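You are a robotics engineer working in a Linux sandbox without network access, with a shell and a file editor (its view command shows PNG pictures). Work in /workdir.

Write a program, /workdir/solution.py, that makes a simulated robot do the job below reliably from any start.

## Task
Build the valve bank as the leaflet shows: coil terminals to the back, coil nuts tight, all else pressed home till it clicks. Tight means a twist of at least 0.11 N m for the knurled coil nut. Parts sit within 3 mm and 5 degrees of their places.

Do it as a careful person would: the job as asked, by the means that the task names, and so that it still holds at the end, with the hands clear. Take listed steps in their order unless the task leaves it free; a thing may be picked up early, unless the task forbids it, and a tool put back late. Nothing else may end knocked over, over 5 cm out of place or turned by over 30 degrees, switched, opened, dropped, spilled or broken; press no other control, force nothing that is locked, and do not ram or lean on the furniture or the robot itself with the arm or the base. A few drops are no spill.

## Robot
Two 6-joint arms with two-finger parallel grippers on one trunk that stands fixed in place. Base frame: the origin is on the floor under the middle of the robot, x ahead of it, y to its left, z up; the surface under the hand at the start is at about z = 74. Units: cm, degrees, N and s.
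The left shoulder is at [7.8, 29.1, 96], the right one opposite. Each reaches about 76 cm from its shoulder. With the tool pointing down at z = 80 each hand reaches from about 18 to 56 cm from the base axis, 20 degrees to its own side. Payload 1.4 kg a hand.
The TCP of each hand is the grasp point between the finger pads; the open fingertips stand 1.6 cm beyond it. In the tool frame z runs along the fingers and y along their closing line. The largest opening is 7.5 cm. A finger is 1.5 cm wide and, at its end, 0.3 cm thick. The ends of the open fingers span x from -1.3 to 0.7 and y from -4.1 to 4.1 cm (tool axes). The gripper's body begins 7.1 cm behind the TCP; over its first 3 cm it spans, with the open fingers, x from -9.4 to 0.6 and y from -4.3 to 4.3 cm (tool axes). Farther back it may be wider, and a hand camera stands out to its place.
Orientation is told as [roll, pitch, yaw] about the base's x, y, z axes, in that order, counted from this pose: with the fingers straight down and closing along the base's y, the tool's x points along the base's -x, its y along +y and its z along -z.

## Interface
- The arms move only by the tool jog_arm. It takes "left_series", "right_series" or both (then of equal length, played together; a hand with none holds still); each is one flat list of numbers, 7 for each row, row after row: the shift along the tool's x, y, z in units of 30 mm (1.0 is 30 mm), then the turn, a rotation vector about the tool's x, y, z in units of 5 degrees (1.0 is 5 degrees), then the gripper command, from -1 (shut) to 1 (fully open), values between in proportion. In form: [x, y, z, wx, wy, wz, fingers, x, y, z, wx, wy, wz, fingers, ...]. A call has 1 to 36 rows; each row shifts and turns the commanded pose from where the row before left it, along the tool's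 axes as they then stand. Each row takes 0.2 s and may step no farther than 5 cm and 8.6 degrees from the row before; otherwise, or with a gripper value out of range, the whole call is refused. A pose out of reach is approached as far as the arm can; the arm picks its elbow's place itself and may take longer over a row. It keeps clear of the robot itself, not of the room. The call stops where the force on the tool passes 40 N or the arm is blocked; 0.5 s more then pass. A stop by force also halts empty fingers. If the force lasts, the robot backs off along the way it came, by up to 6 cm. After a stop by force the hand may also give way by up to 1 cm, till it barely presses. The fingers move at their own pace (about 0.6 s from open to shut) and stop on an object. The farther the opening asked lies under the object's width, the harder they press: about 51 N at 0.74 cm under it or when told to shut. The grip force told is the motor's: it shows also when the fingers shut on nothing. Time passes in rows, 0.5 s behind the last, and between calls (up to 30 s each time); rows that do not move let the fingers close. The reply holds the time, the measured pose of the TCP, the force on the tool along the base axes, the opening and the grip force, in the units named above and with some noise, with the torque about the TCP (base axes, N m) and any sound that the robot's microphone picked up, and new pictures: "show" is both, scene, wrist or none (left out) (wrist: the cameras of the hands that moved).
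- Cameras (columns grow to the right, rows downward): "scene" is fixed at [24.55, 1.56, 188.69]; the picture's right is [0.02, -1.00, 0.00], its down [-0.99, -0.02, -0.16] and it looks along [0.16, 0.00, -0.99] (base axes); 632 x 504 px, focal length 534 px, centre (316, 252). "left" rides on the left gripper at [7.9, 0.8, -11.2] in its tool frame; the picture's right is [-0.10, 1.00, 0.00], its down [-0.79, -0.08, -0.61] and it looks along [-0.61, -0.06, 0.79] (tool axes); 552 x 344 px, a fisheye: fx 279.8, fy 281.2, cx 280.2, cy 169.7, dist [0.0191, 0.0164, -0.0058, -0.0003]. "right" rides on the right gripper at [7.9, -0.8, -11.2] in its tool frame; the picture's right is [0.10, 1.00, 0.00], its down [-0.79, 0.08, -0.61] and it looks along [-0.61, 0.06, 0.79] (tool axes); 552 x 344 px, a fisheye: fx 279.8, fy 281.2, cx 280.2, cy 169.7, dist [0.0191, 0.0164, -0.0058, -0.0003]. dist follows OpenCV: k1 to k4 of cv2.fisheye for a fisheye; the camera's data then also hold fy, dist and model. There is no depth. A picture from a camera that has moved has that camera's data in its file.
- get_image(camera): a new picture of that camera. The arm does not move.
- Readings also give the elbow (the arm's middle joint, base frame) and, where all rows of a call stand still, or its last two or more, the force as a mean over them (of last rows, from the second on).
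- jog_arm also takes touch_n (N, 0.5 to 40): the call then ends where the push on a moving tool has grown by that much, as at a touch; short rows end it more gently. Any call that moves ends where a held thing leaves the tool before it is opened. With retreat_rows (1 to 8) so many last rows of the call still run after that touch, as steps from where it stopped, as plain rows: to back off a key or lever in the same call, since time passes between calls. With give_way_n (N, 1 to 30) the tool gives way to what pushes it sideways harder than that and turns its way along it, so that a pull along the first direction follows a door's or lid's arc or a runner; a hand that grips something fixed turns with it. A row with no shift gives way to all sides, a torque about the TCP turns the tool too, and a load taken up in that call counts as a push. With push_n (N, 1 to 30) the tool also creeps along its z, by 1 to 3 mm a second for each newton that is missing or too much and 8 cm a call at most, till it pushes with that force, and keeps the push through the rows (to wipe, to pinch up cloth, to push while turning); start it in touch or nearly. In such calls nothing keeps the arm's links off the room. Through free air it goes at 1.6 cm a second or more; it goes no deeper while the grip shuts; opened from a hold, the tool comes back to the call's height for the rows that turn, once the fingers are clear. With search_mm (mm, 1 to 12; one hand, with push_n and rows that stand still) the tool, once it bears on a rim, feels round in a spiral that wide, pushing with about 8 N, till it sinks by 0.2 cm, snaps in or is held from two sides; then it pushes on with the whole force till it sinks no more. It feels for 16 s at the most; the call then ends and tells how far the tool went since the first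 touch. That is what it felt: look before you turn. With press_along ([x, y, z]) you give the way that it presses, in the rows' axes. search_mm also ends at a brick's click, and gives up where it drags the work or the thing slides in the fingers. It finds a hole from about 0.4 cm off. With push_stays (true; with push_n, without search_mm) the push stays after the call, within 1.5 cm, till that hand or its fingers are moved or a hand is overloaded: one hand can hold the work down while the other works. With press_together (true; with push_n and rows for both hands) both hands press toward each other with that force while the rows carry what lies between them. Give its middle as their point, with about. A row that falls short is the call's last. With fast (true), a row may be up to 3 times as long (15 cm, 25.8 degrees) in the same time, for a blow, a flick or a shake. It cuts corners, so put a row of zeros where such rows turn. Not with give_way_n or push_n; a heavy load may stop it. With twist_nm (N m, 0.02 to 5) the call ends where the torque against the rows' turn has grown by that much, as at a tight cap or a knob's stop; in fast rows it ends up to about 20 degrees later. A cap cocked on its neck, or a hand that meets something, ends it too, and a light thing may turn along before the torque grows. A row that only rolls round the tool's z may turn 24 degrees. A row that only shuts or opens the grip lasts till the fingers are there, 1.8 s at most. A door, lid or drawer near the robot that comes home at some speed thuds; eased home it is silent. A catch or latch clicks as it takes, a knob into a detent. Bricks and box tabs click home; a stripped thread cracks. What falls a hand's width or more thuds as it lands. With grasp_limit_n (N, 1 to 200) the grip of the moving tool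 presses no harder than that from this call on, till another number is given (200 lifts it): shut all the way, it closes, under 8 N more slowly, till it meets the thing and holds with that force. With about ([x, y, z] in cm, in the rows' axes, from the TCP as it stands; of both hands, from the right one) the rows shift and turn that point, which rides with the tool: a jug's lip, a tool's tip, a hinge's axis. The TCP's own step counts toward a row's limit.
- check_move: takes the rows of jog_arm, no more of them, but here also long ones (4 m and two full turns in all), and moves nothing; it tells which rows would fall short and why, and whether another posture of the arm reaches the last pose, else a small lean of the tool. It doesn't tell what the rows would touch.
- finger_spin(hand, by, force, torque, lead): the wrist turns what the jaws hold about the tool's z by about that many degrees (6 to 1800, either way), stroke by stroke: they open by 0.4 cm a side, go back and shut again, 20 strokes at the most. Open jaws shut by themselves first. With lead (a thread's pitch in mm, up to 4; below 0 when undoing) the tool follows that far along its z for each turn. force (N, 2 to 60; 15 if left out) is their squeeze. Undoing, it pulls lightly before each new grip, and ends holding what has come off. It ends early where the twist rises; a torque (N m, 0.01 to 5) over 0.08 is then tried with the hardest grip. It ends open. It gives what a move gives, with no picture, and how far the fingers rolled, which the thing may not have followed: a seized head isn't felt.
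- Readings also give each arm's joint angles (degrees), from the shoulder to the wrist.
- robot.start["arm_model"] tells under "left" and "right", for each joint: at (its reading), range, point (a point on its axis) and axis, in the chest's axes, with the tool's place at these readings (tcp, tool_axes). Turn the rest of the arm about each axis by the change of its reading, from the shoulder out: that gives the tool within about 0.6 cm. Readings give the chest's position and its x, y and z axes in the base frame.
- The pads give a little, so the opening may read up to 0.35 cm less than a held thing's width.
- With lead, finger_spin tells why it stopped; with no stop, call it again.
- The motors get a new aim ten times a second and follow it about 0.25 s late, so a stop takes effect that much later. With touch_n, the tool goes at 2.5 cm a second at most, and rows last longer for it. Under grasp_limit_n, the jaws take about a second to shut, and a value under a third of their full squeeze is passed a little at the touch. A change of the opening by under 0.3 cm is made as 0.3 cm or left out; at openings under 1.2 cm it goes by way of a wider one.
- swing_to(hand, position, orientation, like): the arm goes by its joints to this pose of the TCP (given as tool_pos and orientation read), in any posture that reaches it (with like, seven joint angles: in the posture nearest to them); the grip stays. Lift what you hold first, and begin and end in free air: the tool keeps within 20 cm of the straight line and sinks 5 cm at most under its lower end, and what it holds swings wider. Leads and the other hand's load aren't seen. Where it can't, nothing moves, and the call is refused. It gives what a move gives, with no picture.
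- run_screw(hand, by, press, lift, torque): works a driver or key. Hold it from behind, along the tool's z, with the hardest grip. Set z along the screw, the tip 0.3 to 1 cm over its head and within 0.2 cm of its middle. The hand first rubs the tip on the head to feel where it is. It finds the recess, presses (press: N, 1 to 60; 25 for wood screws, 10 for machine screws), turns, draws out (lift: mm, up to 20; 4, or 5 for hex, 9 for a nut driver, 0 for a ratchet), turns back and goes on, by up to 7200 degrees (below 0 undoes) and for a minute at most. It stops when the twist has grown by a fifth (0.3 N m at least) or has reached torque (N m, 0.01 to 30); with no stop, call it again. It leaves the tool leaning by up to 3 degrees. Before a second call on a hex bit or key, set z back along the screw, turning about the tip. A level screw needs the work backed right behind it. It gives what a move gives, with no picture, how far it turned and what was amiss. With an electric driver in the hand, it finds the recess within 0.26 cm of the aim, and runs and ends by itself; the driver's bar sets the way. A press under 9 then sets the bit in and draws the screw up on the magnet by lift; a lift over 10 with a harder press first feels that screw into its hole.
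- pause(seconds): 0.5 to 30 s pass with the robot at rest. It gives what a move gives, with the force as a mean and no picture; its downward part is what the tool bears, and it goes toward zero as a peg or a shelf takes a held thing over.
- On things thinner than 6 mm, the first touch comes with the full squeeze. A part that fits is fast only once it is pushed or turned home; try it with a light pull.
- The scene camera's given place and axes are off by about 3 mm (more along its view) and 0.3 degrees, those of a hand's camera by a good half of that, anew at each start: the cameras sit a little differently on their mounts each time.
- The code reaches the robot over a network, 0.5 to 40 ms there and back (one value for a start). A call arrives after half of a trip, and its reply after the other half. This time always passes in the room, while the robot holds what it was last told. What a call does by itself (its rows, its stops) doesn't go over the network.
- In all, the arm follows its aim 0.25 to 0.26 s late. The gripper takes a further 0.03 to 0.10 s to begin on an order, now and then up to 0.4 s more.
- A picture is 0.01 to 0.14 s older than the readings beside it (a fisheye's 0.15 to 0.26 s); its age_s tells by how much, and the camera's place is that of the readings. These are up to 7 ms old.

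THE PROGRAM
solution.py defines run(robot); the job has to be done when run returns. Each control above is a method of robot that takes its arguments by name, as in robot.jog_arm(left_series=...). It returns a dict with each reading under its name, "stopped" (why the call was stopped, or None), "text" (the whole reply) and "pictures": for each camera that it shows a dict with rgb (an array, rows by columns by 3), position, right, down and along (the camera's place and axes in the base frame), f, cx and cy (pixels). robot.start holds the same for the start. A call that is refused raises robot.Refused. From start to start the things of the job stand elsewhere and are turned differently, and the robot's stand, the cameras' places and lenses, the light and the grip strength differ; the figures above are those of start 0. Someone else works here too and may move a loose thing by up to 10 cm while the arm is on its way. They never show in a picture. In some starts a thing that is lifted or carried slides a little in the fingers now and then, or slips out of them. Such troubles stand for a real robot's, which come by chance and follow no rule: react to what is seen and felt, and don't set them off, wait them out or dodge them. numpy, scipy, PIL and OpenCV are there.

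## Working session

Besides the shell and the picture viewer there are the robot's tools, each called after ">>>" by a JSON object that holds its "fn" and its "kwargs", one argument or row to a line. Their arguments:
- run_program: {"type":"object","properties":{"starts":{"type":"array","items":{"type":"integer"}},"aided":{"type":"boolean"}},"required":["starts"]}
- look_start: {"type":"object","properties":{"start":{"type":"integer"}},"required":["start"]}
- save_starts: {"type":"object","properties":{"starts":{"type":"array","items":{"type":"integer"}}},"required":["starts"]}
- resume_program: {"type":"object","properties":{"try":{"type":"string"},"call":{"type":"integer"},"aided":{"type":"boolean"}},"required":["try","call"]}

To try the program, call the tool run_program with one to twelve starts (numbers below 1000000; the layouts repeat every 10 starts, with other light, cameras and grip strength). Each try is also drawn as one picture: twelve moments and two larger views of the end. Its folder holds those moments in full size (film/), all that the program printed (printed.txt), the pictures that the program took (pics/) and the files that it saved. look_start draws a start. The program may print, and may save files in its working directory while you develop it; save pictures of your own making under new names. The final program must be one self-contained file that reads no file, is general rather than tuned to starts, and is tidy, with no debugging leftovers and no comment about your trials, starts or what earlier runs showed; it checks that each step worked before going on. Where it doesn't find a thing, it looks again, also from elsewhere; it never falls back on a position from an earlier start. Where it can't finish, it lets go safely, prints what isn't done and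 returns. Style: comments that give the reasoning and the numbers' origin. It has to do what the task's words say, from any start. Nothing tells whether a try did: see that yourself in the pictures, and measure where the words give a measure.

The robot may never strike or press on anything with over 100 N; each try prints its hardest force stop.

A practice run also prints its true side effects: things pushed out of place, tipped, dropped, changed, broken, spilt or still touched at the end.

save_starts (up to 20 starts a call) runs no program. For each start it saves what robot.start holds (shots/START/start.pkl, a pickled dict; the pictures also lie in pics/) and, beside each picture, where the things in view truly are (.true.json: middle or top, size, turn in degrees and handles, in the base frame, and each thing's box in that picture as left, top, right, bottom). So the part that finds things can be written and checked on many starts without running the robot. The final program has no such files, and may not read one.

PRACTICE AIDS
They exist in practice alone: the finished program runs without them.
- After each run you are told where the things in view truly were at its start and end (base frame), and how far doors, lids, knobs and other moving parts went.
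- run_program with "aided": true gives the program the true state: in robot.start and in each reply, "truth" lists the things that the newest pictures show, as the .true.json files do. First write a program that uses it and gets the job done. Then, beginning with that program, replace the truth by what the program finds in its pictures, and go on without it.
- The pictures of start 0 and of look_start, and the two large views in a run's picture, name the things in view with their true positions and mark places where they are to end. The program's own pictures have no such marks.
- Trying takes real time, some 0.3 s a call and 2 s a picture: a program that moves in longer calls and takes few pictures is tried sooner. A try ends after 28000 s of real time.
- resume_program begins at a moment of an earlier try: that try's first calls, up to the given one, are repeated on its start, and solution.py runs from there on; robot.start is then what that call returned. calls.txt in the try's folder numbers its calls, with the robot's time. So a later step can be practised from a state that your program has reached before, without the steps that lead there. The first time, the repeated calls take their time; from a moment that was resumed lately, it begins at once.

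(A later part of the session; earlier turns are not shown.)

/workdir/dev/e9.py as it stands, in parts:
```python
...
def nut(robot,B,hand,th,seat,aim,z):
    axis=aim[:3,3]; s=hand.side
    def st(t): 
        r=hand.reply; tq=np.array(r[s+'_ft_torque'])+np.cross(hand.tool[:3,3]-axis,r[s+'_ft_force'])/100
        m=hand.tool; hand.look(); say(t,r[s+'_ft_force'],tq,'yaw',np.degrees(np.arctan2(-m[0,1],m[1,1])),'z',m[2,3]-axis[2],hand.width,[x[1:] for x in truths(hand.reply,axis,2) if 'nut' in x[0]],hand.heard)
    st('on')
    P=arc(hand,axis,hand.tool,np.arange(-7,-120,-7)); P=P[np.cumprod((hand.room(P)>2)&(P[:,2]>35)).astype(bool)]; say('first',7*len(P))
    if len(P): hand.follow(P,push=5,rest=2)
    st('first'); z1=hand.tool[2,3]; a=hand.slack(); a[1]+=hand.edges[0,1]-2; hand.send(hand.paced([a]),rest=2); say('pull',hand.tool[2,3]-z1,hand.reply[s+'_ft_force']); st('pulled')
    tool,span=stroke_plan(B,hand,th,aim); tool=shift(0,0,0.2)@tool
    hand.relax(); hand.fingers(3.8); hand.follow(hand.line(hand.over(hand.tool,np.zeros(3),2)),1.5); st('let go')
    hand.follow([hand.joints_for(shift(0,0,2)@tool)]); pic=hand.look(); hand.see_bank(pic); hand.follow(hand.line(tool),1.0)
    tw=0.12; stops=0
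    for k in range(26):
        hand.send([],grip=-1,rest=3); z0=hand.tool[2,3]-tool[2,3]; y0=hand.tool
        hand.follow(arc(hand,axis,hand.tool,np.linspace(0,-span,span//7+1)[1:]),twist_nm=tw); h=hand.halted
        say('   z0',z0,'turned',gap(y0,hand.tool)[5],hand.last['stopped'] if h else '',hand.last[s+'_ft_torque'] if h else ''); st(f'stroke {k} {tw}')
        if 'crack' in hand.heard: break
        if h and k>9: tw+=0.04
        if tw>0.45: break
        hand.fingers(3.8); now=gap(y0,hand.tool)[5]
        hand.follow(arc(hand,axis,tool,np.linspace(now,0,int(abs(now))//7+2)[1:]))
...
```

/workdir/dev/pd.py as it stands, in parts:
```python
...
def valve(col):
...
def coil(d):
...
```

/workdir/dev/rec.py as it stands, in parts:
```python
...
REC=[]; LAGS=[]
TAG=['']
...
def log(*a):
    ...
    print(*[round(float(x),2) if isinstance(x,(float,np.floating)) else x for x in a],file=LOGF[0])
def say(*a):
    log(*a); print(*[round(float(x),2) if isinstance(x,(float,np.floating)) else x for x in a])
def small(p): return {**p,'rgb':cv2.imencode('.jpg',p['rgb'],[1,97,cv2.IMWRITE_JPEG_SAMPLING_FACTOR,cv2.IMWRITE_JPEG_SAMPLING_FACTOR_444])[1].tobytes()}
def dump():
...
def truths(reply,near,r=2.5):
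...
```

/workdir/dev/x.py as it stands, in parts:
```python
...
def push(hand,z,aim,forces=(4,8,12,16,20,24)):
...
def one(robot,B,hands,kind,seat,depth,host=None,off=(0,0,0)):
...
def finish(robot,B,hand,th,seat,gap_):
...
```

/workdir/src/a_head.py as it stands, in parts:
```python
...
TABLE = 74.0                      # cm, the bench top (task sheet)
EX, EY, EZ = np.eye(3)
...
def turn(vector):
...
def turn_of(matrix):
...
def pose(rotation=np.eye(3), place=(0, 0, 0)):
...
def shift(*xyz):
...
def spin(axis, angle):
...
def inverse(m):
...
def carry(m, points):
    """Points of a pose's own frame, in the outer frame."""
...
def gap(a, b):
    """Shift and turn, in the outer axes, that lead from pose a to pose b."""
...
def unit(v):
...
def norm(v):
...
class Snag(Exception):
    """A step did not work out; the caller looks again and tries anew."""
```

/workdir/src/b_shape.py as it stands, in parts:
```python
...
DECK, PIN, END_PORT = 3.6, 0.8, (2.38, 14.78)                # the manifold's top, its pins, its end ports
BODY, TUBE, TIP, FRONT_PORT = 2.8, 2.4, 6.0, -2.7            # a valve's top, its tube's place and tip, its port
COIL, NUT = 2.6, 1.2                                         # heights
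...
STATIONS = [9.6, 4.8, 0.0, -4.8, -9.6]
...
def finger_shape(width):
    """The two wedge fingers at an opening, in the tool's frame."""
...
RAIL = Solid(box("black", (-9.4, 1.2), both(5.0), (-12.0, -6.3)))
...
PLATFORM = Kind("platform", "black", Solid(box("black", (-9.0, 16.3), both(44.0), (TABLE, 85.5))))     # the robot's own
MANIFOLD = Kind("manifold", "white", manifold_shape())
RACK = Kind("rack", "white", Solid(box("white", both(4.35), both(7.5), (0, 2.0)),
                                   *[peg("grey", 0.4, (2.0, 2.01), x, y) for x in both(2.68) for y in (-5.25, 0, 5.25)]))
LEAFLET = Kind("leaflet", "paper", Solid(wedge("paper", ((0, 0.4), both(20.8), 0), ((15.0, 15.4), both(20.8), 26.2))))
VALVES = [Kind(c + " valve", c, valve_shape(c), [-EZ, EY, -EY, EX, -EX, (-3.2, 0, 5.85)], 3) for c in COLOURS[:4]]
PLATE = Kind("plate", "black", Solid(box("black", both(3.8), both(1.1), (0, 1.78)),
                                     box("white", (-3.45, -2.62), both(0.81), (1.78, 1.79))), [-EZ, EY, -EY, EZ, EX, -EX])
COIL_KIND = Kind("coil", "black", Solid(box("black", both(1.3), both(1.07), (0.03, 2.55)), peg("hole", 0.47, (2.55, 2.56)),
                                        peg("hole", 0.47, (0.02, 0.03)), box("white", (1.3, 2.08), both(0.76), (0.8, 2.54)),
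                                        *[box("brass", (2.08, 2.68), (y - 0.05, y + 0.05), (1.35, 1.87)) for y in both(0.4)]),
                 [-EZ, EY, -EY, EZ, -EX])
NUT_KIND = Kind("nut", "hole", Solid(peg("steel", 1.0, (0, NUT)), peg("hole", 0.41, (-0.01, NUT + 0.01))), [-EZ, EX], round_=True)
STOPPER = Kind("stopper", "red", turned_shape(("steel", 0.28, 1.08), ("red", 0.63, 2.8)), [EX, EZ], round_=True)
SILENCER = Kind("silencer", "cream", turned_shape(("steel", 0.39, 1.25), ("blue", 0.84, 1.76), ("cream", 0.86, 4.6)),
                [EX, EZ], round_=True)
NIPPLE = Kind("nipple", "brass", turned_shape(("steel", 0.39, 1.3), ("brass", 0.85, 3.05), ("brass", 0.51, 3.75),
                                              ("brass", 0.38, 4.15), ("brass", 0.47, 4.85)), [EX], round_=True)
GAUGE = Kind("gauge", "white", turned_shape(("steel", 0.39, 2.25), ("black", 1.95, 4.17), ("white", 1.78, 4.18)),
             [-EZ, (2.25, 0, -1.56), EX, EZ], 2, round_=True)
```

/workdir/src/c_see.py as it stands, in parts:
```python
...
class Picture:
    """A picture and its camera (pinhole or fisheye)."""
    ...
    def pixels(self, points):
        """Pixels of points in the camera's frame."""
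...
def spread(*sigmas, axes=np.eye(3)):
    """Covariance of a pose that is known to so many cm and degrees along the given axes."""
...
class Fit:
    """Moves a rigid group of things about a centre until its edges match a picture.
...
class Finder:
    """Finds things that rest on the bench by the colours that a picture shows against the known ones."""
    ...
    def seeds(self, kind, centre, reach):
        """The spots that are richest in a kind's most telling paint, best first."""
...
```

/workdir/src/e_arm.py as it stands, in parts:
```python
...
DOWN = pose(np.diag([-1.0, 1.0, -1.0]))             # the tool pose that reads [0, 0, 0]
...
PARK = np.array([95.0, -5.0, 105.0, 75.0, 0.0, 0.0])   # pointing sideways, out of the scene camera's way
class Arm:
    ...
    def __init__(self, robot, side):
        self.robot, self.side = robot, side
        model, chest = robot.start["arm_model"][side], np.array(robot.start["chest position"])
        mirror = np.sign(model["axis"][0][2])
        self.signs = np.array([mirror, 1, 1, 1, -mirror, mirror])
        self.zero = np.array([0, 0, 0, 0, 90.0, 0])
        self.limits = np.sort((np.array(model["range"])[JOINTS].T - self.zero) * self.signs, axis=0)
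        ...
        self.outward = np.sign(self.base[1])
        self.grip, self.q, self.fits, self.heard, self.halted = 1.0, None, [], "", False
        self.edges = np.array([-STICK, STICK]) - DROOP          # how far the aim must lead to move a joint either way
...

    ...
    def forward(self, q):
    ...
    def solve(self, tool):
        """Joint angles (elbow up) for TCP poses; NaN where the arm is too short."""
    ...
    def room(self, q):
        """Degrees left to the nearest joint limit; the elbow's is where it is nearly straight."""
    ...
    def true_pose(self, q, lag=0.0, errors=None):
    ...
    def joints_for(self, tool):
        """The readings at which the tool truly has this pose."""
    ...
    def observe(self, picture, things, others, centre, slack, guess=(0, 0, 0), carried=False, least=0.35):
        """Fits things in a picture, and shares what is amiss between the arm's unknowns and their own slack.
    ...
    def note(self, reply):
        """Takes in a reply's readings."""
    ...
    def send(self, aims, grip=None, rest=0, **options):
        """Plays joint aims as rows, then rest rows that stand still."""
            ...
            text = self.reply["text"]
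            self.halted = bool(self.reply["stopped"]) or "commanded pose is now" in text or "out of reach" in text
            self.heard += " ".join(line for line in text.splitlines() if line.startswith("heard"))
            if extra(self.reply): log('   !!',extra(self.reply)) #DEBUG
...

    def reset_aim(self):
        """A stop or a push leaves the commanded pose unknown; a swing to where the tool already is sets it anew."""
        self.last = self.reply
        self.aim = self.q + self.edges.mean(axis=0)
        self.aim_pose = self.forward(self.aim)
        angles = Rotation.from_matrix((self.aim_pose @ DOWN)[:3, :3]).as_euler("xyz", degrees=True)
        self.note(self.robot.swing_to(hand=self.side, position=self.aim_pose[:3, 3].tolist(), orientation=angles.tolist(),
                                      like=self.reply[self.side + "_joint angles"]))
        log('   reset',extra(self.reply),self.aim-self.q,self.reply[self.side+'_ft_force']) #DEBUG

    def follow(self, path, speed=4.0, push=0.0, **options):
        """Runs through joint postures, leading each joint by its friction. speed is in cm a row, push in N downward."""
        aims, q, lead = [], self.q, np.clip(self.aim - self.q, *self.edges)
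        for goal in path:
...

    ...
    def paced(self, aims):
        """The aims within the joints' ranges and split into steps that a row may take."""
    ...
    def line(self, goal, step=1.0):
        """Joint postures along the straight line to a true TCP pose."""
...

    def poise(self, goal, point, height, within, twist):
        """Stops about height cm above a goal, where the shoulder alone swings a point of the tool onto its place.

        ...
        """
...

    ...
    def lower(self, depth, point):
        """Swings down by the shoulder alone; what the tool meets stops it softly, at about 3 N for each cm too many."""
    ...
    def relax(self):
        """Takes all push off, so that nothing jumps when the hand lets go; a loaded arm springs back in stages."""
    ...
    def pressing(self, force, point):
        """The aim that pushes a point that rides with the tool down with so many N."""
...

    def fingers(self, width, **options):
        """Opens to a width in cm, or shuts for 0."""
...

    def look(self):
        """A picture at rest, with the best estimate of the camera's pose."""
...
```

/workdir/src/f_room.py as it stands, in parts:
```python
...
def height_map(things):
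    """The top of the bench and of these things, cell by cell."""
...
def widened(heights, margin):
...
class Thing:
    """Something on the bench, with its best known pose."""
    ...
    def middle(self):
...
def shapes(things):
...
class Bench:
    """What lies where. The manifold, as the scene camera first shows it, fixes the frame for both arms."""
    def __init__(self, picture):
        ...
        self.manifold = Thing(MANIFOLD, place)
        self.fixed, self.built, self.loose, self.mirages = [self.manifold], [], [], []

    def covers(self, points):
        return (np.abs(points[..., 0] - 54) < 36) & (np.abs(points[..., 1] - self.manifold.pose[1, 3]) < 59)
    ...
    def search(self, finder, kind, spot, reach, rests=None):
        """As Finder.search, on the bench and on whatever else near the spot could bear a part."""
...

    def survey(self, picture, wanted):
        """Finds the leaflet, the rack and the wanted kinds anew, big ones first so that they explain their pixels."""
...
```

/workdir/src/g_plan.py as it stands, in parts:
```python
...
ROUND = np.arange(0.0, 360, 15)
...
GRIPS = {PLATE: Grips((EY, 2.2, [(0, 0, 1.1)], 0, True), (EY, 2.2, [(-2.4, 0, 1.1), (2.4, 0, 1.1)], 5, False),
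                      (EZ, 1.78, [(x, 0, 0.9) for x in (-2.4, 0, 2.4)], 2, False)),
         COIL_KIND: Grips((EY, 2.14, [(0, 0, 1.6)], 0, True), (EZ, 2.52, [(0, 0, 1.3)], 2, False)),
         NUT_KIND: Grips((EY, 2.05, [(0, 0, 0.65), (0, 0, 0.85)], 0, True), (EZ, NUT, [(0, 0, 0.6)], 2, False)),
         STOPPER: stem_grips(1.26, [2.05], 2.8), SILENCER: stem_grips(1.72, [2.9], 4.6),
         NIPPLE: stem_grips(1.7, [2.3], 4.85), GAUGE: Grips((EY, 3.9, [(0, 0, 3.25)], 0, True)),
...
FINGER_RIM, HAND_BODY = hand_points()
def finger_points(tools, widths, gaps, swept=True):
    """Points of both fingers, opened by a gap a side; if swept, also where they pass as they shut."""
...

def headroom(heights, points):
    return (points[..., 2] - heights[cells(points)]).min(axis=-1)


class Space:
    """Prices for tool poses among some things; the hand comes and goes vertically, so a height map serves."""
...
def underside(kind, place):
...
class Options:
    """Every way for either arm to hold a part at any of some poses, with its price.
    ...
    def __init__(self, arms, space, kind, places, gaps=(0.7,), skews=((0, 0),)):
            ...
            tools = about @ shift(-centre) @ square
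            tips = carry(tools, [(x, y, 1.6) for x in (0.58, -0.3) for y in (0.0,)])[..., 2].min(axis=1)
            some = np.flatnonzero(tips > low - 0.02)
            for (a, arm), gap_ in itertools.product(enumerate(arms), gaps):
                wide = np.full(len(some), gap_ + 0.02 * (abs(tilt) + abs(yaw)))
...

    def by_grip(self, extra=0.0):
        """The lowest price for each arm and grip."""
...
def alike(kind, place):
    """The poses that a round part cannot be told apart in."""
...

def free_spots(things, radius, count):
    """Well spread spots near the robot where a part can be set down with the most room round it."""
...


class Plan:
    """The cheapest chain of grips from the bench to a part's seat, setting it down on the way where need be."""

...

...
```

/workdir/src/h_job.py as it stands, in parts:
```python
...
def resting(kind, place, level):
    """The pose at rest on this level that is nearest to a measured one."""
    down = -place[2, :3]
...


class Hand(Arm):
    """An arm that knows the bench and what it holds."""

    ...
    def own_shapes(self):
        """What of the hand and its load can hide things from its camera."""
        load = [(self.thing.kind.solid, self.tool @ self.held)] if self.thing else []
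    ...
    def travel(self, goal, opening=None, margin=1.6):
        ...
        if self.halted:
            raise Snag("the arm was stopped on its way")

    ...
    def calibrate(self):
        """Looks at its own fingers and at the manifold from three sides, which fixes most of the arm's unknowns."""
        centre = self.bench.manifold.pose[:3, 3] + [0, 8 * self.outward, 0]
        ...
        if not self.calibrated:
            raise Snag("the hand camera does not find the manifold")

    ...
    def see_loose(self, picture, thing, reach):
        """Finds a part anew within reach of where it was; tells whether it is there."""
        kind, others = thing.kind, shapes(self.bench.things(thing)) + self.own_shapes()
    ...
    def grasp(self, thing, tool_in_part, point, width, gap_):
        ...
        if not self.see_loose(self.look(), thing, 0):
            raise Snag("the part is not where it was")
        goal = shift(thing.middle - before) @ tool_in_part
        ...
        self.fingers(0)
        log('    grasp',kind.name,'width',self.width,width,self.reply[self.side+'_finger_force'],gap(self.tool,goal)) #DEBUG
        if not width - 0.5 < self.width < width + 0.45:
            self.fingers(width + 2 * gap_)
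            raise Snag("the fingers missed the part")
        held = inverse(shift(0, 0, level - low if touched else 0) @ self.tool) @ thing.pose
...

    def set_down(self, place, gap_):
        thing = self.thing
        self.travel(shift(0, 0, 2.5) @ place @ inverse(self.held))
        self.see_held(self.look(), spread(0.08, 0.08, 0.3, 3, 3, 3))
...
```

View /workdir/v/m.png

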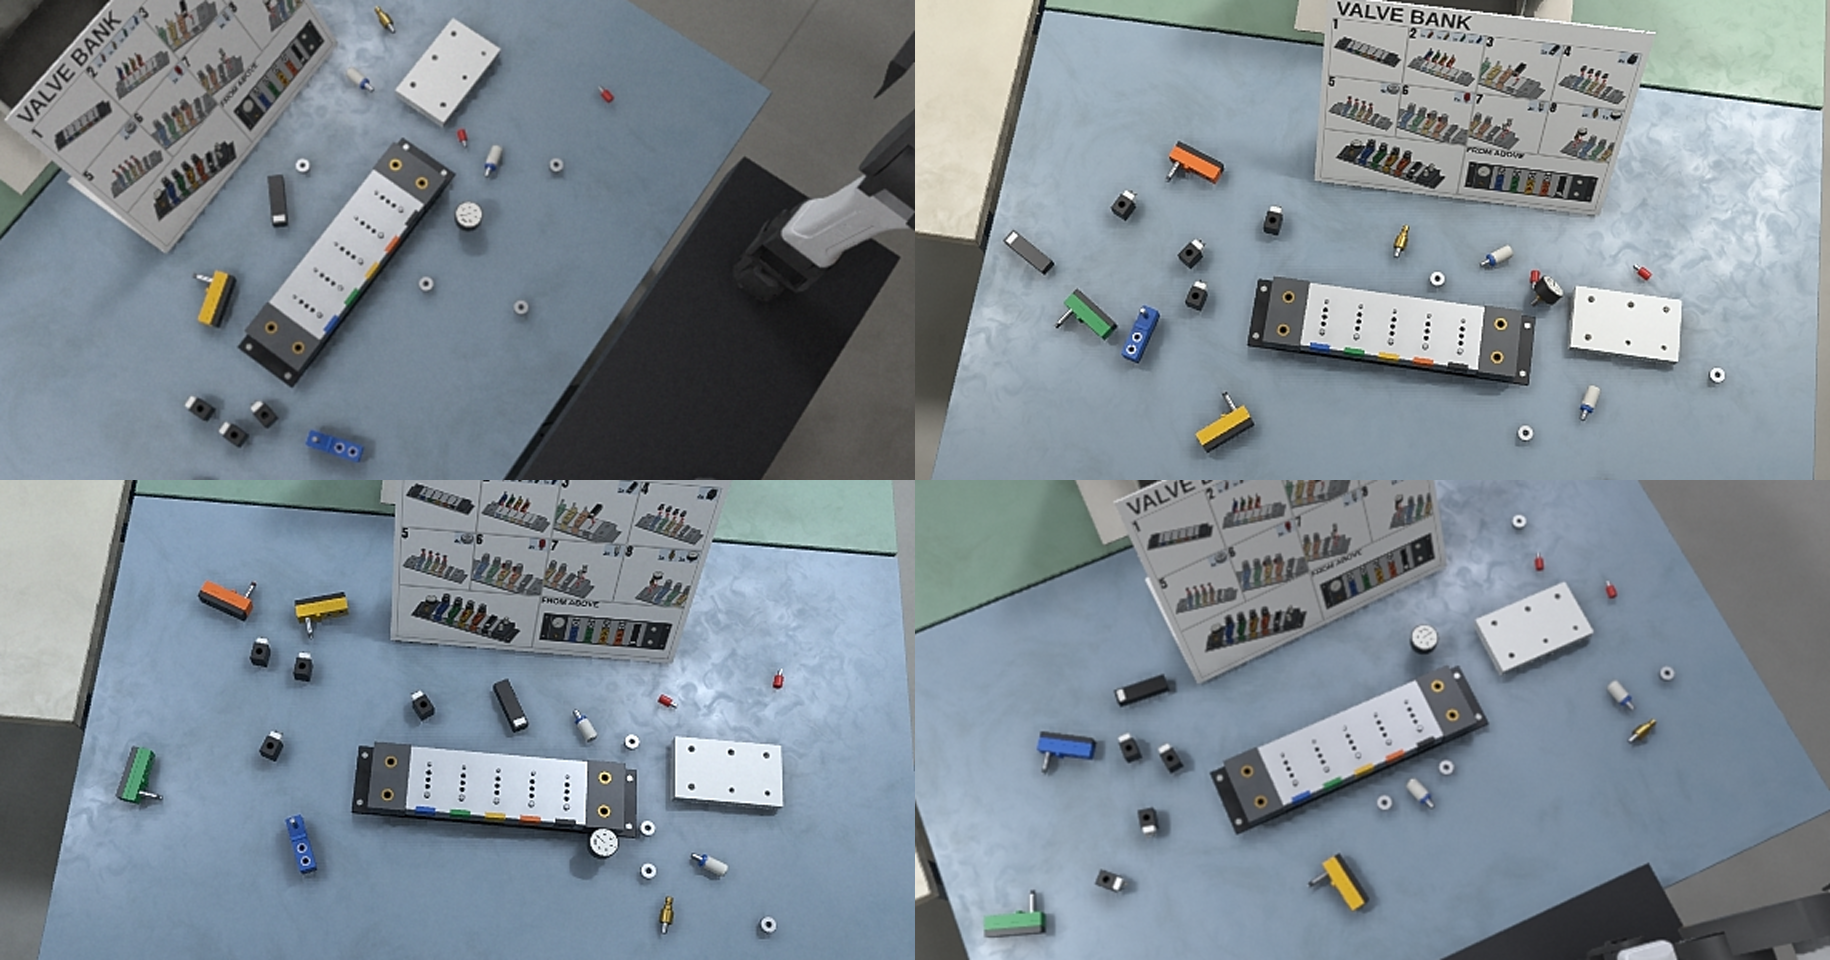

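```bash
cd /workdir; cp -r src dev/src_v1; git init -q . 2>/dev/null; printf 'runs\nshots\nv\npics\n__pycache__\n*.pkl\nstart0\n' > .gitignore; git add -A >/dev/null; git -c user.name=a -c user.email=a@b commit -qm "before job" ; python3 - <<'E'
import re
p='src/e_arm.py'; s=open(p).read()
old=s[s.index("    def reset_aim(self):"):s.index("    def follow(self")]
new='''    def reset_aim(self):
        """A stop or a push leaves the commanded pose unknown; a swing to where the tool already is sets it anew."""
        aim = self.forward(self.slack())
        angles = Rotation.from_matrix((aim @ DOWN)[:3, :3]).as_euler("xyz", degrees=True)
        try:
            self.note(self.robot.swing_to(hand=self.side, position=aim[:3, 3].tolist(), orientation=angles.tolist(),
                                          like=self.reply[self.side + "_joint angles"]))
        except self.robot.Refused:
            log('   REFUSED swing') #DEBUG
            aim = self.read
        self.aim_pose, self.aim = aim, self.solve(aim)

'''
s=s.replace(old,new)
s=s.replace('''            self.halted = bool(self.reply["stopped"]) or "commanded pose is now" in text or "out of reach" in text
''','''            self.halted = self.reply["stopped"] or ("short" if "commanded pose is now" in text or "out of reach" in text else "")
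''')
s=s.replace('''self.grip, self.q, self.fits, self.heard, self.halted = 1.0, None, [], "", False''','''self.grip, self.q, self.heard, self.halted = 1.0, None, "", ""
        self.fits = [] #DEBUG''')
s=s.replace('''    def poise(self, goal''','''    def raised(self, tool, height):
        """The pose so much higher: straight up, or as the shoulder lifts it where the arm is too short for that."""
        straight = shift(0, 0, height) @ tool
        if self.room(self.joints_for(straight)) > min(8, self.room(self.joints_for(tool)) - 2):
            return straight
        return self.over(tool, np.zeros(3), height)

    def poise(self, goal''')
old=s[s.index("    def fingers(self"):s.index("    def look(self")]
new='''    def press(self, point, forces):
        """Pushes down harder step by step; tells whether something clicked home."""
        self.heard = ""
        for force in forces:
            if force <= 24:
                self.send(self.paced([self.pressing(force, point)]), rest=1)
            else:
                # Beyond some 25 N the arm counts itself as blocked, unless it is told to push.
                self.send([], rest=12, push_n=force, press_along=(-self.tool[2, :3]).tolist())
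            log('      press',force,carry(self.tool,point),self.reply[self.side+'_ft_force'],self.width,self.heard,self.halted) #DEBUG
            if "snap" in self.heard or "click" in self.heard:
                return True
            if self.width < 0.3 and self.thing:
                break
        return False

    def open(self, width):
        self.send([], grip=min(width / 3.75 - 1, 1.0), rest=3)

    def shut(self, force=200):
        self.send([], grip=-1.0, rest=3, grasp_limit_n=force)

'''
s=s.replace(old,new)
open(p,'w').write(s)

p='src/f_room.py'; s=open(p).read()
old=s[s.index("    def survey(self"):]
new='''    def find(self, finder, kind, count, centre, reach):
        """Adds up to so many things of a kind that a picture shows within reach of a spot."""
        spots = finder.seeds(kind, centre, reach)[:5 * count + 2]
        found = [self.search(finder, kind, spot, 1 + kind.solid.radius / 3) for spot in spots]
        for _, match, place in sorted(found, key=lambda f: -f[0]):
            thing = Thing(kind, place)
            taken = [t for t in self.things() + self.mirages if t.kind is kind]
            if count and match > 0.35 and all(norm(t.middle - thing.middle) > 1.7 for t in taken):
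                log('   found',kind.name,thing.middle,round(match,2),np.argmax(-kind.downs@place[2,:3])) #DEBUG
                slack = spread(0.3, 0.3, 0.01, 0.01, 0.01, 4)
                thing.pose = Fit(finder.picture, shapes([thing]), finder.known, thing.middle, slack, 4, 1.5).motion @ place
                (self.fixed if kind is RACK else self.loose).append(thing)
                count -= 1

    def survey(self, picture, wanted):
        """Finds the leaflet, the rack and the wanted kinds anew, big ones first so that they explain their pixels."""
        centre = self.manifold.pose[:3, 3]
        finder = Finder(picture, shapes([self.manifold] + self.built), self.covers)
        leaflet = finder.search(LEAFLET, centre + [28, 0, 0], 16, yaws=np.arange(-12, 13, 3))[2]
        self.fixed, self.loose = [self.manifold, Thing(LEAFLET, leaflet), Thing(PLATFORM, np.eye(4))], []
        for kind in [RACK] + sorted(dict.fromkeys(wanted), key=lambda k: -k.bulk):
            finder.known = shapes(self.things())
            self.floor = height_map([t for t in self.fixed + self.built if t.kind in (MANIFOLD, RACK, PLATE, *VALVES)])
            self.find(finder, kind, max(wanted.count(kind), 1), centre + [4, 0, 0], 60)
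'''
s=s.replace(old,new)
s=s.replace('''        self.fixed, self.built, self.loose, self.mirages = [self.manifold], [], [], []
''','''        self.fixed, self.built, self.loose, self.mirages = [self.manifold], [], [], []
        self.floor = height_map(self.fixed)
''')
open(p,'w').write(s)

p='src/g_plan.py'; s=open(p).read()
s=s.replace('''def headroom(heights''','''def lowest_tip(tools):
    """Height of the fingers' lowest corner, for level closing lines."""
    return carry(tools, [(0.58, 0, 1.6), (-0.3, 0, 1.6)])[..., 2].min(axis=-1)


def headroom(heights''')
s=s.replace('''            tips = carry(tools, [(x, y, 1.6) for x in (0.58, -0.3) for y in (0.0,)])[..., 2].min(axis=1)
            some = np.flatnonzero(tips > low - 0.02)
''','''            some = np.flatnonzero(lowest_tip(tools) > low - 0.02)
''')
s=s.replace('''def free_spots(''','''def swept(prices, count):
    """The worst price met from each of the ROUND places on through so many more, clockwise."""
    return np.max([np.roll(prices, k, axis=-1) for k in range(count + 1)], axis=0)


def free_spots(''')
old=s[s.index("class Plan:"):]
new='''def pick_options(arms, others, thing, skewed=False):
    skews = list(itertools.product((0, 13, -13), (0, 18, -18))) if skewed else [(0, 0)]
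    space = Space(others, underside(thing.kind, thing.pose))
    return Options(arms, space, thing.kind, alike(thing.kind, thing.pose), (0.7, 0.35), skews)


def pick_price(arms, others, thing):
    picks = pick_options(arms, others, thing)
    return (picks.price + GRIPS[thing.kind].prices[picks.grip]).min(initial=np.inf)


class Plan:
    """The cheapest chain of grips from the bench to a part's seat, setting it down on the way where need be."""

    STEP = 14.0         # the price of one more setting down and picking up

    def __init__(self, bench, arms, thing, step):
        self.arms, self.thing, self.others, self.grips = arms, thing, bench.things(thing), GRIPS[thing.kind]
        seats = alike(thing.kind, step.start)
        ends = Options(arms, Space(self.others, step.support), thing.kind, seats, (0.6, 0.35))
        table = np.full(ends.size + (len(seats),), np.inf)
        # Fingertips that reach nearly down to the seat would take the push off the part.
        low = 8 * np.maximum(step.support + 0.5 - lowest_tip(ends.tool.reshape(-1, 4, 4)), 0)
        np.minimum.at(table, (ends.arm, ends.grip, ends.place), ends.price + low)
        self.finish = swept(table, step.run).min(axis=-1) + np.where(self.grips.fits, 0, np.inf)
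        self.stops, self.onward, self.put = None, None, np.full(self.finish.shape, np.inf)

    def add_stops(self):
        """Prices setting the part down, at any free spot, yaw and way up, by what it then takes to finish."""
        kind, now = self.thing.kind, self.thing.pose
        rest = np.argmax(-kind.downs @ now[2, :3])
        rests = sorted({0, rest}) if rest < kind.usual else range(len(kind.rests))
        places, states, risks = [], [], []
        for spot, k in itertools.product(free_spots(self.others, kind.solid.radius, 10 if len(rests) < 3 else 5), rests):
            same = kind.round and abs(kind.rests[k][2, 2]) > 0.99
            states += list(len(places) + np.arange(len(ROUND)) * (not same))
            places += list(shift(spot) @ spin(EZ, ROUND) @ kind.rests[k])
            risks += [0.04 * norm(spot - now[:3, 3]) + 8 * (k >= kind.usual)] * len(ROUND)
        stops = self.stops = Options(self.arms, Space(self.others, TABLE), kind, np.array(places))
        state, risk = np.array(states)[stops.place], np.array(risks)[stops.place]
        for _ in range(4):
            value = np.full(len(places), np.inf)
            rest_of_way = np.minimum(self.finish, self.put)[stops.arm, stops.grip]
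            np.minimum.at(value, state, stops.price + self.grips.prices[stops.grip] + rest_of_way)
            self.onward = value[state] + risk + self.STEP
            self.put = stops.by_grip(self.onward)

    def choose(self, favour=lambda picks: 0, aside=False):
        """How to pick the part up where it lies now: the options, the best one's index, and whether it goes home.

        With aside it is to be set down in any case. Gives None where no hand can take it.
        """
        for stage in range(aside, 3):
            if stage == 1 and self.stops is None:
                self.add_stops()
            if stage != 1 or aside:
                picks = pick_options(self.arms, self.others, self.thing, skewed=stage == 2)
            if not len(picks.price):
                continue
            home = np.where(picks.skewed | aside, np.inf, self.finish[picks.arm, picks.grip])
            total = picks.price + self.grips.prices[picks.grip] + np.minimum(home, self.put[picks.arm, picks.grip])
            best = np.argmin(total + favour(picks))
            if total[best] < self.STEP + 2 if stage == 0 else picks.price[best] < 9 and total[best] < np.inf:
                break
        if not len(picks.price) or total[best] == np.inf:
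            return None
        self.total=total[best] #DEBUG
        return picks, best, home[best] <= self.put[picks.arm[best], picks.grip[best]]
'''
s=s.replace(old,new)
open(p,'w').write(s)
E
git mv src/h_job.py src/h_hand.py
cat > src/h_hand.py <<'E'


# ---------------------------------------------------------------- the hands
LOOSE = spread(0.3, 0.3, 0.02, 0.2, 0.2, 6)             # how far a part at rest may be from where it is thought
SEATED = spread(0.05, 0.05, 0.04, 1.0, 0.5, 0.7)
EXACT = spread(0.01, 0.01, 0.01, 0.03, 0.03, 0.03)
FINGERTIP = np.array([0.2, 0, 1.6])
PITCH = 0.125                                           # cm that a nut sinks in a turn, as the pictures show


def resting(kind, place, level):
    """The pose at rest on this level that is nearest to a measured one."""
    down = -place[2, :3]
    if kind.round:
        place = place @ spin(EZ, np.degrees(np.arctan2(down[1], down[0])))
    rest = kind.rests[np.argmax(-kind.downs @ place[2, :3])]
    twist = place[:3, :3] @ rest[:3, :3].T
    yaw = np.degrees(np.arctan2(twist[1, 0] - twist[0, 1], twist[0, 0] + twist[1, 1]))
    return shift(*carry(place, kind.solid.middle)[:2], level) @ spin(EZ, yaw) @ rest


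def tip_poses(spot):
    """Tool poses, by lean and ROUND yaw, whose fingertips reach down to a spot."""
    tools = spin(EZ, ROUND) @ DOWN @ spin(EY, -np.arange(-20.0, 51, 5))[:, None] @ shift(-FINGERTIP)
    tools[..., :3, 3] += spot - np.multiply.outer(lowest_tip(tools), EZ)
    return tools


class Hand(Arm):
    """An arm that knows the bench and what it holds."""

    def __init__(self, robot, side):
        super().__init__(robot, side)
        self.bench, self.thing, self.calibrated = None, None, False
        self.held, self.pinch, self.clarity = None, None, 0.0       # the part's pose and gripped point in the tool

    def own_shapes(self):
        """What of the hand and its load can hide things from its camera."""
        load = [(self.thing.kind.solid, self.tool @ self.held)] if self.thing else []
        return [(finger_shape(self.width), self.tool), (RAIL, self.tool)] + load

    def check_load(self):
        if self.thing and self.width < 0.3:
            self.thing = None
            raise Snag("the part slipped out of the fingers")

    def prices(self, space, tools, width, gap_):
        """Space.price for any array of tool poses."""
        flat = tools.reshape(-1, 4, 4)
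        return space.price(self, flat, np.full(len(flat), width), np.full(len(flat), gap_)).reshape(tools.shape[:-2])

    # -- going about

    def route(self, goal, opening, margin):
        """Joint postures up from here, and over and down to a goal posture, as low over the bench as is safe."""
        things = self.bench.things(self.thing) if self.bench else []
        # Whatever someone else may have moved is no higher than a standing valve.
        heights = np.maximum(widened(height_map(things), margin + 0.4) + margin, TABLE + TIP + 0.5)
        points = np.vstack([HAND_BODY, *finger_points(np.eye(4), np.array([self.width, opening or self.width]), 0.0)]
                           + ([carry(self.held, self.thing.kind.solid.points[::5]) + [0, 0, 1]] if self.thing else []))

        def above(q):
            tool = self.true_pose(q)
            ups = shift(np.outer(np.arange(0, 0.99 - min(headroom(heights, carry(tool, points)), 0)), EZ)) @ tool
            column = self.joints_for(ups)[1:]
            return np.vstack([q, column[np.cumprod(self.room(column) > -2).astype(bool)]])

        up, down = above(self.q), above(goal)[::-1]
        over = np.linspace(up[-1], down[0], int(np.abs(down[0] - up[-1]).max() / 4) + 2)
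        # Where the straight way in the joints is too low, the shoulder lifts the whole arm over it.
        lifts = np.arange(0, 70, 1.5)
        low = headroom(heights, carry(self.true_pose(over[:, None] - lifts[:, None] * np.eye(6)[1]), points)) < -0.3
        need = (low * (lifts + 1.5)).max(axis=1)
        over[:, 1] -= np.minimum(np.maximum.accumulate(need), np.maximum.accumulate(need[::-1])[::-1])
        return np.vstack([up[2::2], over[:1]]), np.vstack([over[1:], down[1::2], goal])

    def travel(self, goal, opening=None, margin=1.6):
        """Goes to a tool pose or posture. Friction alone can trip the force stop, so a stop is tried again."""
        goal = goal if goal.ndim == 1 else self.joints_for(goal)
        if self.room(goal) < -5:
            raise Snag("out of reach")
        for tries in range(3):
            up, onward = self.route(goal, opening, margin + tries)
            self.follow(up, 2.0 / (1 + tries))
            if not self.halted:
                self.follow(onward, 3.5 / (1 + tries), grip=None if opening is None else opening / 3.75 - 1)
            self.check_load()
            if not self.halted:
                return
        raise Snag("the arm was stopped on its way")

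    def rise(self, height):
        self.follow(self.line(self.raised(self.true_pose(self.q), height)), 1.5)

    def park(self):
        goal = PARK * [self.outward, 1, 1, 1, 1, 1]
        if np.abs(self.q - goal).max() > 6:
            self.travel(goal, margin=3.0)

    def view(self, centre, height, yaw, lean):
        """A picture of a spot from above, turned by yaw from the way that the arm reaches out."""
        facing = np.degrees(np.arctan2(*(centre - self.base)[1::-1]))
        tool = shift(centre + height * EZ) @ spin(EZ, facing + yaw) @ shift(-8, 0, 0) @ DOWN @ spin(EY, -lean)
        nearer = shift(np.outer(np.arange(25.0), unit((self.base - centre) * [1, 1, 0]))) @ tool
        self.travel(nearer[np.argmax(self.room(self.solve(nearer)) > 8)], 7.5, 3.0)
        return self.look()

    def calibrate(self):
        """Looks at its own fingers and at the manifold from three sides, which fixes most of the arm's unknowns."""
        for height, yaw, lean in ((14, 0, 10), (12, 45, 25), (12, -45, 20)):
            picture = self.view(self.bench.manifold.pose[:3, 3] + [0, 8 * self.outward, 0], height, yaw, lean)
            self.observe(picture, self.own_shapes()[:1], self.own_shapes()[1:], self.tool[:3, 3], 9 * EXACT, carried=True)
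            self.calibrated |= self.see_bank(picture)
        if not self.calibrated:
            raise Snag("the hand camera does not find the manifold")

    # -- looking

    def others(self, *but):
        return shapes(self.bench.things(self.thing, *but)) + self.own_shapes()

    def see_bank(self, picture):
        manifold = self.bench.manifold
        # The fit turns about the piece of the manifold that is nearest to the hand.
        centre = carry(manifold.pose, [0, np.clip(carry(inverse(manifold.pose), self.tool[:3, 3])[1], -15, 15), DECK])
        return self.observe(picture, shapes([manifold]), self.others(manifold), centre, EXACT, least=0.45) is not None

    def see_seat(self, picture, step):
        """The motion from where a step's seat should be to where the picture shows it, or None."""
        seen, hosts = self.see_bank(picture), [host.thing for host in step.hosts]
        fit = hosts and self.observe(picture, shapes(hosts), self.others(*hosts), hosts[0].pose[:3, 3], SEATED)
        return fit.motion if fit else np.eye(4) if seen else None

    def see_fitted(self, picture, step):
        """How far a part lies off its seat (cm and degrees), or None if it is not there."""
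        motion = self.see_seat(picture, step)
        if motion is None:
            return None
        best = 0.3, None
        for high in np.arange(0, min(step.depth, 1.3) + 0.1, 0.4):
            place = motion @ shift(0, 0, high) @ step.seat
            fit = Fit(picture, [(step.kind.solid, place)], self.others(step.thing), place[:3, 3], spread(0.07, 0.07, 0.2, 2, 2, 3), 4, 2)
            if fit.share > best[0] and fit.count > 20:
                best = fit.share, gap(motion @ step.seat if step.hosts else step.seat, fit.motion @ place)
                log('      fitted',step.name,high,fit.share,fit.count,best[1]); self.fits.append(fit) #DEBUG
        return best[1]

    def see_loose(self, picture, thing, reach):
        """Finds a part anew within reach of where it was; tells whether it is there."""
        kind, others = thing.kind, self.others(thing)
        level, place, guess = underside(kind, thing.pose), thing.pose, np.zeros(3)
        if reach:
            _, match, place = Finder(picture, others, self.bench.covers).search(kind, thing.middle, reach, level=level)
            guess = (carry(place, kind.solid.middle) - thing.middle) * [1, 1, 0]
            log('      find',kind.name,round(match,2),guess,np.argmax(-kind.downs@place[2,:3])) #DEBUG
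            # A part that lies about where it was thought serves as a landmark for the arm.
            if norm(guess) < 1.2:
                place = shift(-guess) @ place
            else:
                guess = guess * 1e-6
            if match < 0.2:
                return False
        fit = self.observe(picture, [(kind.solid, place)], others, carry(place, kind.solid.middle), LOOSE, guess)
        if fit is not None:
            thing.pose = resting(kind, fit.motion @ place, level)
        return fit is not None

    def see_held(self, picture, slack, slides=(0.0, 0.6, 1.2, 1.8, -0.5)):
        """Measures how the part lies in the fingers, also if it has slid or swung; slack is in the bench's axes."""
        self.check_load()
        solid, place, centre = self.thing.kind.solid, self.tool @ self.held, carry(self.tool, self.pinch)
        others = self.others()[:-1]
        # The pads leave it free only to slide along them and to turn about the closing line.
        pads = np.linalg.inv(spread(9, 0.04, 9, 0.5, 20, 0.5 if self.width > 1 else 5, axes=self.tool))
        down, best = unit(np.cross(self.tool[:3, 1], np.cross(self.tool[:3, 1], EZ))), (0.0, None, 0.0)
        for swing, slide in itertools.product((0, 12, -12, 25, -25), slides):
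            start = pose(turn(swing * self.tool[:3, 1]), centre + slide * down) @ shift(-centre) @ place
            doubt = slack + (spread(0.15, 0.15, 0.3, 4, 4, 4) if swing or slide else 0)
            fit = Fit(picture, [(solid, start)], others, centre, np.linalg.inv(np.linalg.inv(doubt) + pads), 8, 2)
            # A change has to match clearly better than no change.
            merit = fit.share * fit.count / (fit.count + 20) - 0.08 * bool(swing or slide)
            if merit > best[0]:
                best = merit, fit.motion @ start, fit.share
                log('      held',swing,slide,round(fit.share,2),fit.count,gap(place,best[1])); self.fits.append(fit) #DEBUG
            if best[2] > 0.85 * self.clarity:
                break
        if best[2] > 0.3:
            self.held, self.clarity = inverse(self.tool) @ best[1], max(best[2], 0.5)
        return best[2] > 0.3

    # -- picking up and setting down

    def grasp(self, thing, tool, point, width, gap_):
        """From above the part: goes down round a point of it, looks once more, shuts, and measures the hold."""
        level, offset = underside(thing.kind, thing.pose), inverse(thing.pose) @ tool
        pinch, before = carry(inverse(tool), point), thing.middle
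        self.follow(self.line(self.raised(tool, 2.8)), 2.0, grip=min((width + 2 * gap_) / 3.75 - 1, 1))
        if not self.see_loose(self.look(), thing, 0):
            raise Snag("the part is not where it was")
        goal = shift(thing.middle - before) @ tool
        self.poise(self.raised(goal, 1.8), pinch, 0.9, 0.3 * gap_ + 0.05, 3)
        self.poise(goal, pinch, 0.8, 0.14, 3)
        # Where the fingertips come close to the bench, they go on till they touch it, which tells the height best.
        air = finger_points(goal, np.array([width]), gap_, False)[..., 2].min() - level
        touched = air < 0.3
        self.lower(self.tool[2, 3] - goal[2, 3] + (air + 0.8 if touched else -0.05), pinch)
        low = finger_points(self.tool, np.array([self.width]), 0.0, False)[..., 2].min()
        log('      touch',touched,air,low-level) #DEBUG
        self.relax()
        self.shut()
        log('    grasp',thing.kind.name,'width',self.width,width,self.reply[self.side+'_finger_force'],gap(self.tool,goal)) #DEBUG
        if not width - 0.5 < self.width < width + 0.45:
            self.open(max(self.width, width) + 2 * gap_)
            raise Snag("the fingers missed the part")
        held = inverse(shift(0, 0, level - low if touched and low - level < 0.5 else 0) @ self.tool) @ thing.pose
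        # Shutting squares the part to the pads and centres it between them.
        centre, closing = carry(held @ inverse(thing.pose), point + thing.middle - before), (held @ offset)[:3, 1]
        self.thing, self.pinch, self.clarity = thing, centre * [1, 0, 1], 0.5
        self.held = pose(turn(np.degrees(np.cross(closing, EY))), self.pinch) @ shift(-centre) @ held
        self.see_held(self.look(), spread(0.3, 0.3, 0.04 if touched else 0.15, 1.5, 1.5, 5), [0.0])

    def let_go(self, gap_):
        self.relax()
        self.open(self.width + 0.1 + 2 * gap_)
        self.thing = None

    def set_down(self, place, gap_):
        thing = self.thing
        self.travel(self.raised(place @ inverse(self.held), 2.5))
        self.see_held(self.look(), spread(0.08, 0.08, 0.3, 3, 3, 3))
        goal = place @ inverse(self.held)
        self.poise(goal, self.pinch, 0.8, 0.4, 4)
        self.lower(self.tool[2, 3] - goal[2, 3] + 1.0, self.pinch)
        self.check_load()
        thing.pose = resting(thing.kind, self.tool @ self.held, TABLE)
        self.let_go(gap_)

    def put_away(self):
        """Sets the part down at a free spot, however it lies in the fingers."""
        kind, others = self.thing.kind, self.bench.things(self.thing)
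        rests = np.vstack([alike(kind, rest) for rest in kind.rests])
        spots = shift(np.array(free_spots(others, kind.solid.radius, 6)))
        places = spots[:, None, None] @ spin(EZ, ROUND)[:, None] @ rests
        tools = places @ inverse(self.held)
        # Fingertips that stand out below the part leave it a little way to fall.
        fall = np.maximum(TABLE + 0.1 + np.abs(tools[..., 2, 1]) * (self.width / 2 + 1) - lowest_tip(tools), 0)
        tools[..., 2, 3] += fall
        prices = self.prices(Space(others, TABLE), tools, self.width, 0.7) + 10 * fall + 20 * np.abs(tools[..., 2, 1])
        prices += 8 * (np.arange(len(rests)) >= len(rests) * kind.usual / len(kind.rests))
        best = np.unravel_index(prices.argmin(), prices.shape)
        self.set_down(shift(0, 0, fall[best]) @ places[best], 0.7)

    # -- fitting

    def way_in(self, space, step):
        """The pose, and the gap to open by, at which the part as it is really held is best put on its seat."""
        seats, best = alike(step.kind, step.start), (np.inf, None, None)
        tools = seats @ inverse(self.held)
        # If the fingertips land up to 0.4 cm before the part is home, a push on its top does the rest.
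        tools = shift(np.outer(np.clip(step.support + 0.1 - lowest_tip(tools), 0, 0.4), EZ)) @ tools
        for gap_, extra_price in ((0.6, 0), (0.35, 3), (0.15, 8)):
            prices = self.prices(space, tools, self.width, gap_) + extra_price
            prices = np.minimum(swept(prices, step.run), prices + 20)
            if prices.min() < best[0]:
                best = prices.min(), seats[prices.argmin()], gap_
        if best[0] == np.inf:
            raise Snag("the part sits askew in the fingers")
        return best[1:]

    def offer(self, step, nudge):
        """Lines the part up just above its seat and lowers it; gives the seat as last seen and the gap to open by."""
        space = Space(self.bench.things(self.thing), step.support)
        start, gap_ = self.way_in(space, step)
        entry = shift(nudge[0], nudge[1], step.seat[2, 3] + step.depth - start[2, 3])
        hover = self.over(entry @ start @ inverse(self.held), self.held[:3, 3], 2.3)
        if norm(gap(self.tool, hover)[:3]) > 2.5 or norm(gap(self.tool, hover)[3:]) > 10:
            self.travel(hover)
        motion, sure = np.eye(4), False
        for k in range(6):
            picture, before = self.look(), self.held
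            seen = self.see_seat(picture, step)
            motion = motion if seen is None else seen
            sure = self.see_held(picture, spread(0.05, 0.05, 0.3, 2, 2, 2)) and (sure or seen is not None)
            if norm(gap(before, self.held) / [1, 1, 1, 15, 15, 15]) > 0.35:
                gap_ = self.way_in(space, step)[1]
            goal, tip = entry @ motion @ start @ inverse(self.held), self.held[:3, 3]
            if not self.poise(goal, tip, 0.7, 0.07 if k < 2 else 0.1, 10 if step.kind.round else 0.8) and (sure or k):
                break
        if not sure:
            raise Snag("the part or its seat is not in sight")
        log('    entry',k,gap(entry@motion@start,self.tool@self.held)) #DEBUG
        self.lower(self.tool[2, 3] - goal[2, 3] + 1.2, tip)
        self.check_load()
        return motion @ step.seat, gap_

    def arc(self, axis, tool, angles):
        """Joint postures that swing a tool pose round a vertical axis, as far as the arm can follow."""
        path = self.joints_for(shift(axis) @ spin(EZ, angles) @ shift(-axis) @ tool)
        return path[np.cumprod(self.room(path) > -1).astype(bool)]

    def twist(self, axis, angle, **options):
        """Turns what it grips clockwise, by the angle at most; tells how far it got."""
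        before, path = self.tool, self.arc(axis, self.tool, np.linspace(0, -angle, int(angle / 7) + 2)[1:])
        if len(path):
            self.follow(path, **options)
        return -gap(before, self.tool)[5]

    def insert(self, step):
        """Puts the held part on its seat, lets go and draws back; tells whether it clicked."""
        thing, kind = self.thing, step.kind
        for nudge in ((0, 0), (0, 0), (0.15, 0), (-0.15, 0)):
            seat, gap_ = self.offer(step, nudge)
            tip = self.held[:3, 3]
            clicked = self.press(tip, {COIL_KIND: (4, 8, 8, 12), NUT_KIND: (3, 5)}.get(kind, (4, 8, 12, 16, 20, 24)))
            self.check_load()
            off = gap(seat, self.tool @ self.held)
            say('    pressed',step.name,clicked,off) #DEBUG
            if kind is NUT_KIND and norm(off[:2]) < 0.5:
                # The thread takes the nut within the first quarter turn.
                step.turned = self.twist(seat[:3, 3], 100, push=5, rest=2)
                break
            if clicked or kind is COIL_KIND and off[2] < 1.5:
                break
            if kind not in (COIL_KIND, NUT_KIND) and off[2] < step.depth - 0.3:
                clicked = self.press(tip, [30])
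                break
            self.relax()
            self.rise(2.0)
        else:
            raise Snag("the part does not find its seat")
        self.let_go(gap_)
        thing.pose, step.thing = step.seat, thing
        self.bench.loose.remove(thing)
        self.bench.built.append(thing)
        self.rise(np.clip(carry(step.start, kind.solid.middle * 2)[2] + 0.8 - lowest_tip(self.tool), 2.0, 3.5))
        return clicked

    def tap_pose(self, step):
        """The price and pose for pushing a part home with the shut fingertips."""
        top = (-0.2, 0, BODY) if step.kind in VALVES else (0, 0, 2 * step.kind.solid.middle[2])
        spot = carry(step.seat, top)
        tools = tip_poses(spot + 0.1 * EZ)
        prices = self.prices(Space(self.bench.things(), spot[2]), tools, 0.0, 0.0)
        return prices.min(), tools.reshape(-1, 4, 4)[prices.argmin()]

    def tap(self, step):
        """Pushes a part that stands proud home; tells whether it clicked."""
        goal = self.tap_pose(step)[1]
        self.travel(self.over(goal, FINGERTIP, 3.5), 2.5)
        motion = self.see_seat(self.look(), step)
        goal = shift(0, 0, min(step.depth, 1.0)) @ (goal if motion is None else motion @ goal)
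        self.shut()
        self.poise(goal, FINGERTIP, 0.7, 0.1, 10)
        self.lower(self.tool[2, 3] - goal[2, 3] + 1.5, FINGERTIP)
        clicked = self.press(FINGERTIP, (5, 10, 15, 20, 24, 30))
        self.relax()
        self.rise(3.0)
        self.open(4.5)
        return clicked

    def stroke_pose(self, step):
        """The price, starting pose and angle of the best stroke that turns a nut."""
        # The fingertips stay 0.35 cm above the coil, which leaves them 0.85 cm of the nut.
        tools = tip_poses(step.seat[:3, 3] + 0.35 * EZ)
        prices = self.prices(Space(self.bench.things(step.thing), step.support), tools, 2.05, 0.9)
        prices = np.array([swept(prices, count) + 60 / count for count in range(2, 12)])
        count, lean, yaw = np.unravel_index(prices.argmin(), prices.shape)
        return prices.min(), tools[lean, yaw], 15.0 * (count + 2)

    def tighten(self, step):
        """Runs a nut down stroke by stroke and pulls it tight.

        Even a few N against the tube lever its valve over. So each grip is lined up with care and kept light,
        until the nut is nearly down; from then on a stroke ends at a twist well above the 0.11 N m asked.
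        """
        _, start, span = self.stroke_pose(step)
        say('    stroke',_,span,np.degrees(np.arcsin(-start[2,0])),np.degrees(np.arctan2(-start[0,1],start[1,1]))) #DEBUG
        self.travel(self.over(start, FINGERTIP, 2.0), 3.8)
        motion, misses, stops = np.eye(4), 0, 0
        for _ in range(int(3600 / span) + 6):
            high = max(step.depth - step.turned / 360 * PITCH, 0)
            step.thing.pose = shift(0, 0, high) @ step.seat
            seen = self.see_seat(self.look(), step)
            motion = motion if seen is None else seen
            axis = carry(motion, step.seat[:3, 3])
            goal = shift(axis - step.seat[:3, 3] + max(high - 0.25, 0) * EZ) @ start
            self.poise(goal, FINGERTIP, 0.6, 0.15, 10)
            self.lower(max(self.tool[2, 3] - goal[2, 3] - 0.05, 0), FINGERTIP)
            self.relax()
            turned, last, self.heard = 0.0, high < 0.04, ""
            e0=gap(goal,self.tool) #DEBUG
            if -0.3 < self.tool[2, 3] - goal[2, 3] < 0.4:
                self.shut(200 if last else 12)
            if 1.7 < self.width < 2.2:
                w0=self.width #DEBUG
                turned = self.twist(axis, span, push=1.5, **({"twist_nm": 0.25} if last else {}))
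                stops = stops + 1 if "torque" in self.halted and (turned < 15 or not stops) else int("torque" in self.halted)
                step.turned += turned * (self.width > 1.7)
            misses = misses + 1 if self.width < 1.7 or self.width > 2.2 else 0
            log('    stroke',round(high,2),e0[:3],'turned',turned,'z',self.tool[2,3]-goal[2,3],self.width,stops,self.heard,[x[1:] for x in truths(self.reply,axis,2) if 'nut' in x[0]]) #DEBUG
            self.relax()
            self.open(3.8)
            if stops >= 2 or misses >= 3 or "pop" in self.heard:
                break
            # The open fingers go back a little higher, so that they clear the coil.
            back = np.linspace(-turned, 0, int(abs(turned) / 7) + 2)
            self.follow(self.arc(axis, self.over(goal, FINGERTIP, 0.8), back))
        step.thing.pose = step.seat
        self.rise(2.0)
        if stops < 2:
            raise Snag("the nut does not come tight")
E
cat > src/i_job.py <<'E'


# ---------------------------------------------------------------- the job

class Step:
    """One part of the leaflet: its place on the manifold, how deep it goes in (cm), and the steps that it sits on."""

    def __init__(self, name, kind, place, depth, *hosts):
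        self.name, self.kind, self.place, self.depth, self.hosts = name, kind, place, depth, hosts
        self.thing, self.done, self.turned = None, False, 0.0
        # A nut is let go on the tip of its tube, after a first twist of 4 times 15 degrees at least.
        self.run = 4 if kind is NUT_KIND else 0
        self.seat = self.start = self.support = None

    def locate(self, manifold):
        self.seat = manifold @ self.place
        self.start = shift(0, 0, self.depth * (self.kind is NUT_KIND)) @ self.seat
        self.support = self.seat[2, 3] + self.depth * (self.kind in (STOPPER, SILENCER, NIPPLE, GAUGE))


def leaflet_steps():
    """The parts in the leaflet's order."""
    *valves, plate = [Step(kind.name, kind, shift(0.08, y, DECK), PIN) for kind, y in zip(VALVES + [PLATE], STATIONS)]
    coils = [Step("coil on the " + v.name, COIL_KIND, v.place @ shift(TUBE, 0, BODY), TIP - BODY, v) for v in valves]
    nuts = [Step("nut on the " + v.name, NUT_KIND, c.place @ shift(0, 0, COIL), TIP - BODY - COIL, v, c)
            for v, c in zip(valves, coils)]
    stoppers = [Step("stopper in the " + v.name, STOPPER, v.place @ shift(FRONT_PORT, 0, BODY - 1.08), 1.08, v)
                for v in valves[2:]]
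    # In each pair of end ports the back one comes first, since the hand comes in from the front.
    ends = [Step(name, kind, shift(back * END_PORT[0], left * END_PORT[1], DECK - 1.25), 1.25) for name, kind, back, left in
            (("back silencer", SILENCER, 1, -1), ("front silencer", SILENCER, -1, -1), ("gauge", GAUGE, 1, 1), ("nipple", NIPPLE, -1, 1))]
    return valves + [plate] + coils + nuts + stoppers + ends


class Job:
    """Works through the leaflet. One hand works at a time, while the other waits at the side."""

    def __init__(self, robot):
        self.robot, self.steps, self.bench = robot, leaflet_steps(), None
        self.hands = [Hand(robot, side) for side in ("left", "right")]
        self.failed = []            # tool poses at which a grip went wrong
        for hand in self.hands:
            hand.reset_aim()

    def use(self, hand):
        self.hands[hand is self.hands[0]].park()
        if not hand.calibrated:
            hand.calibrate()
        return hand

    def handiest(self, price_for):
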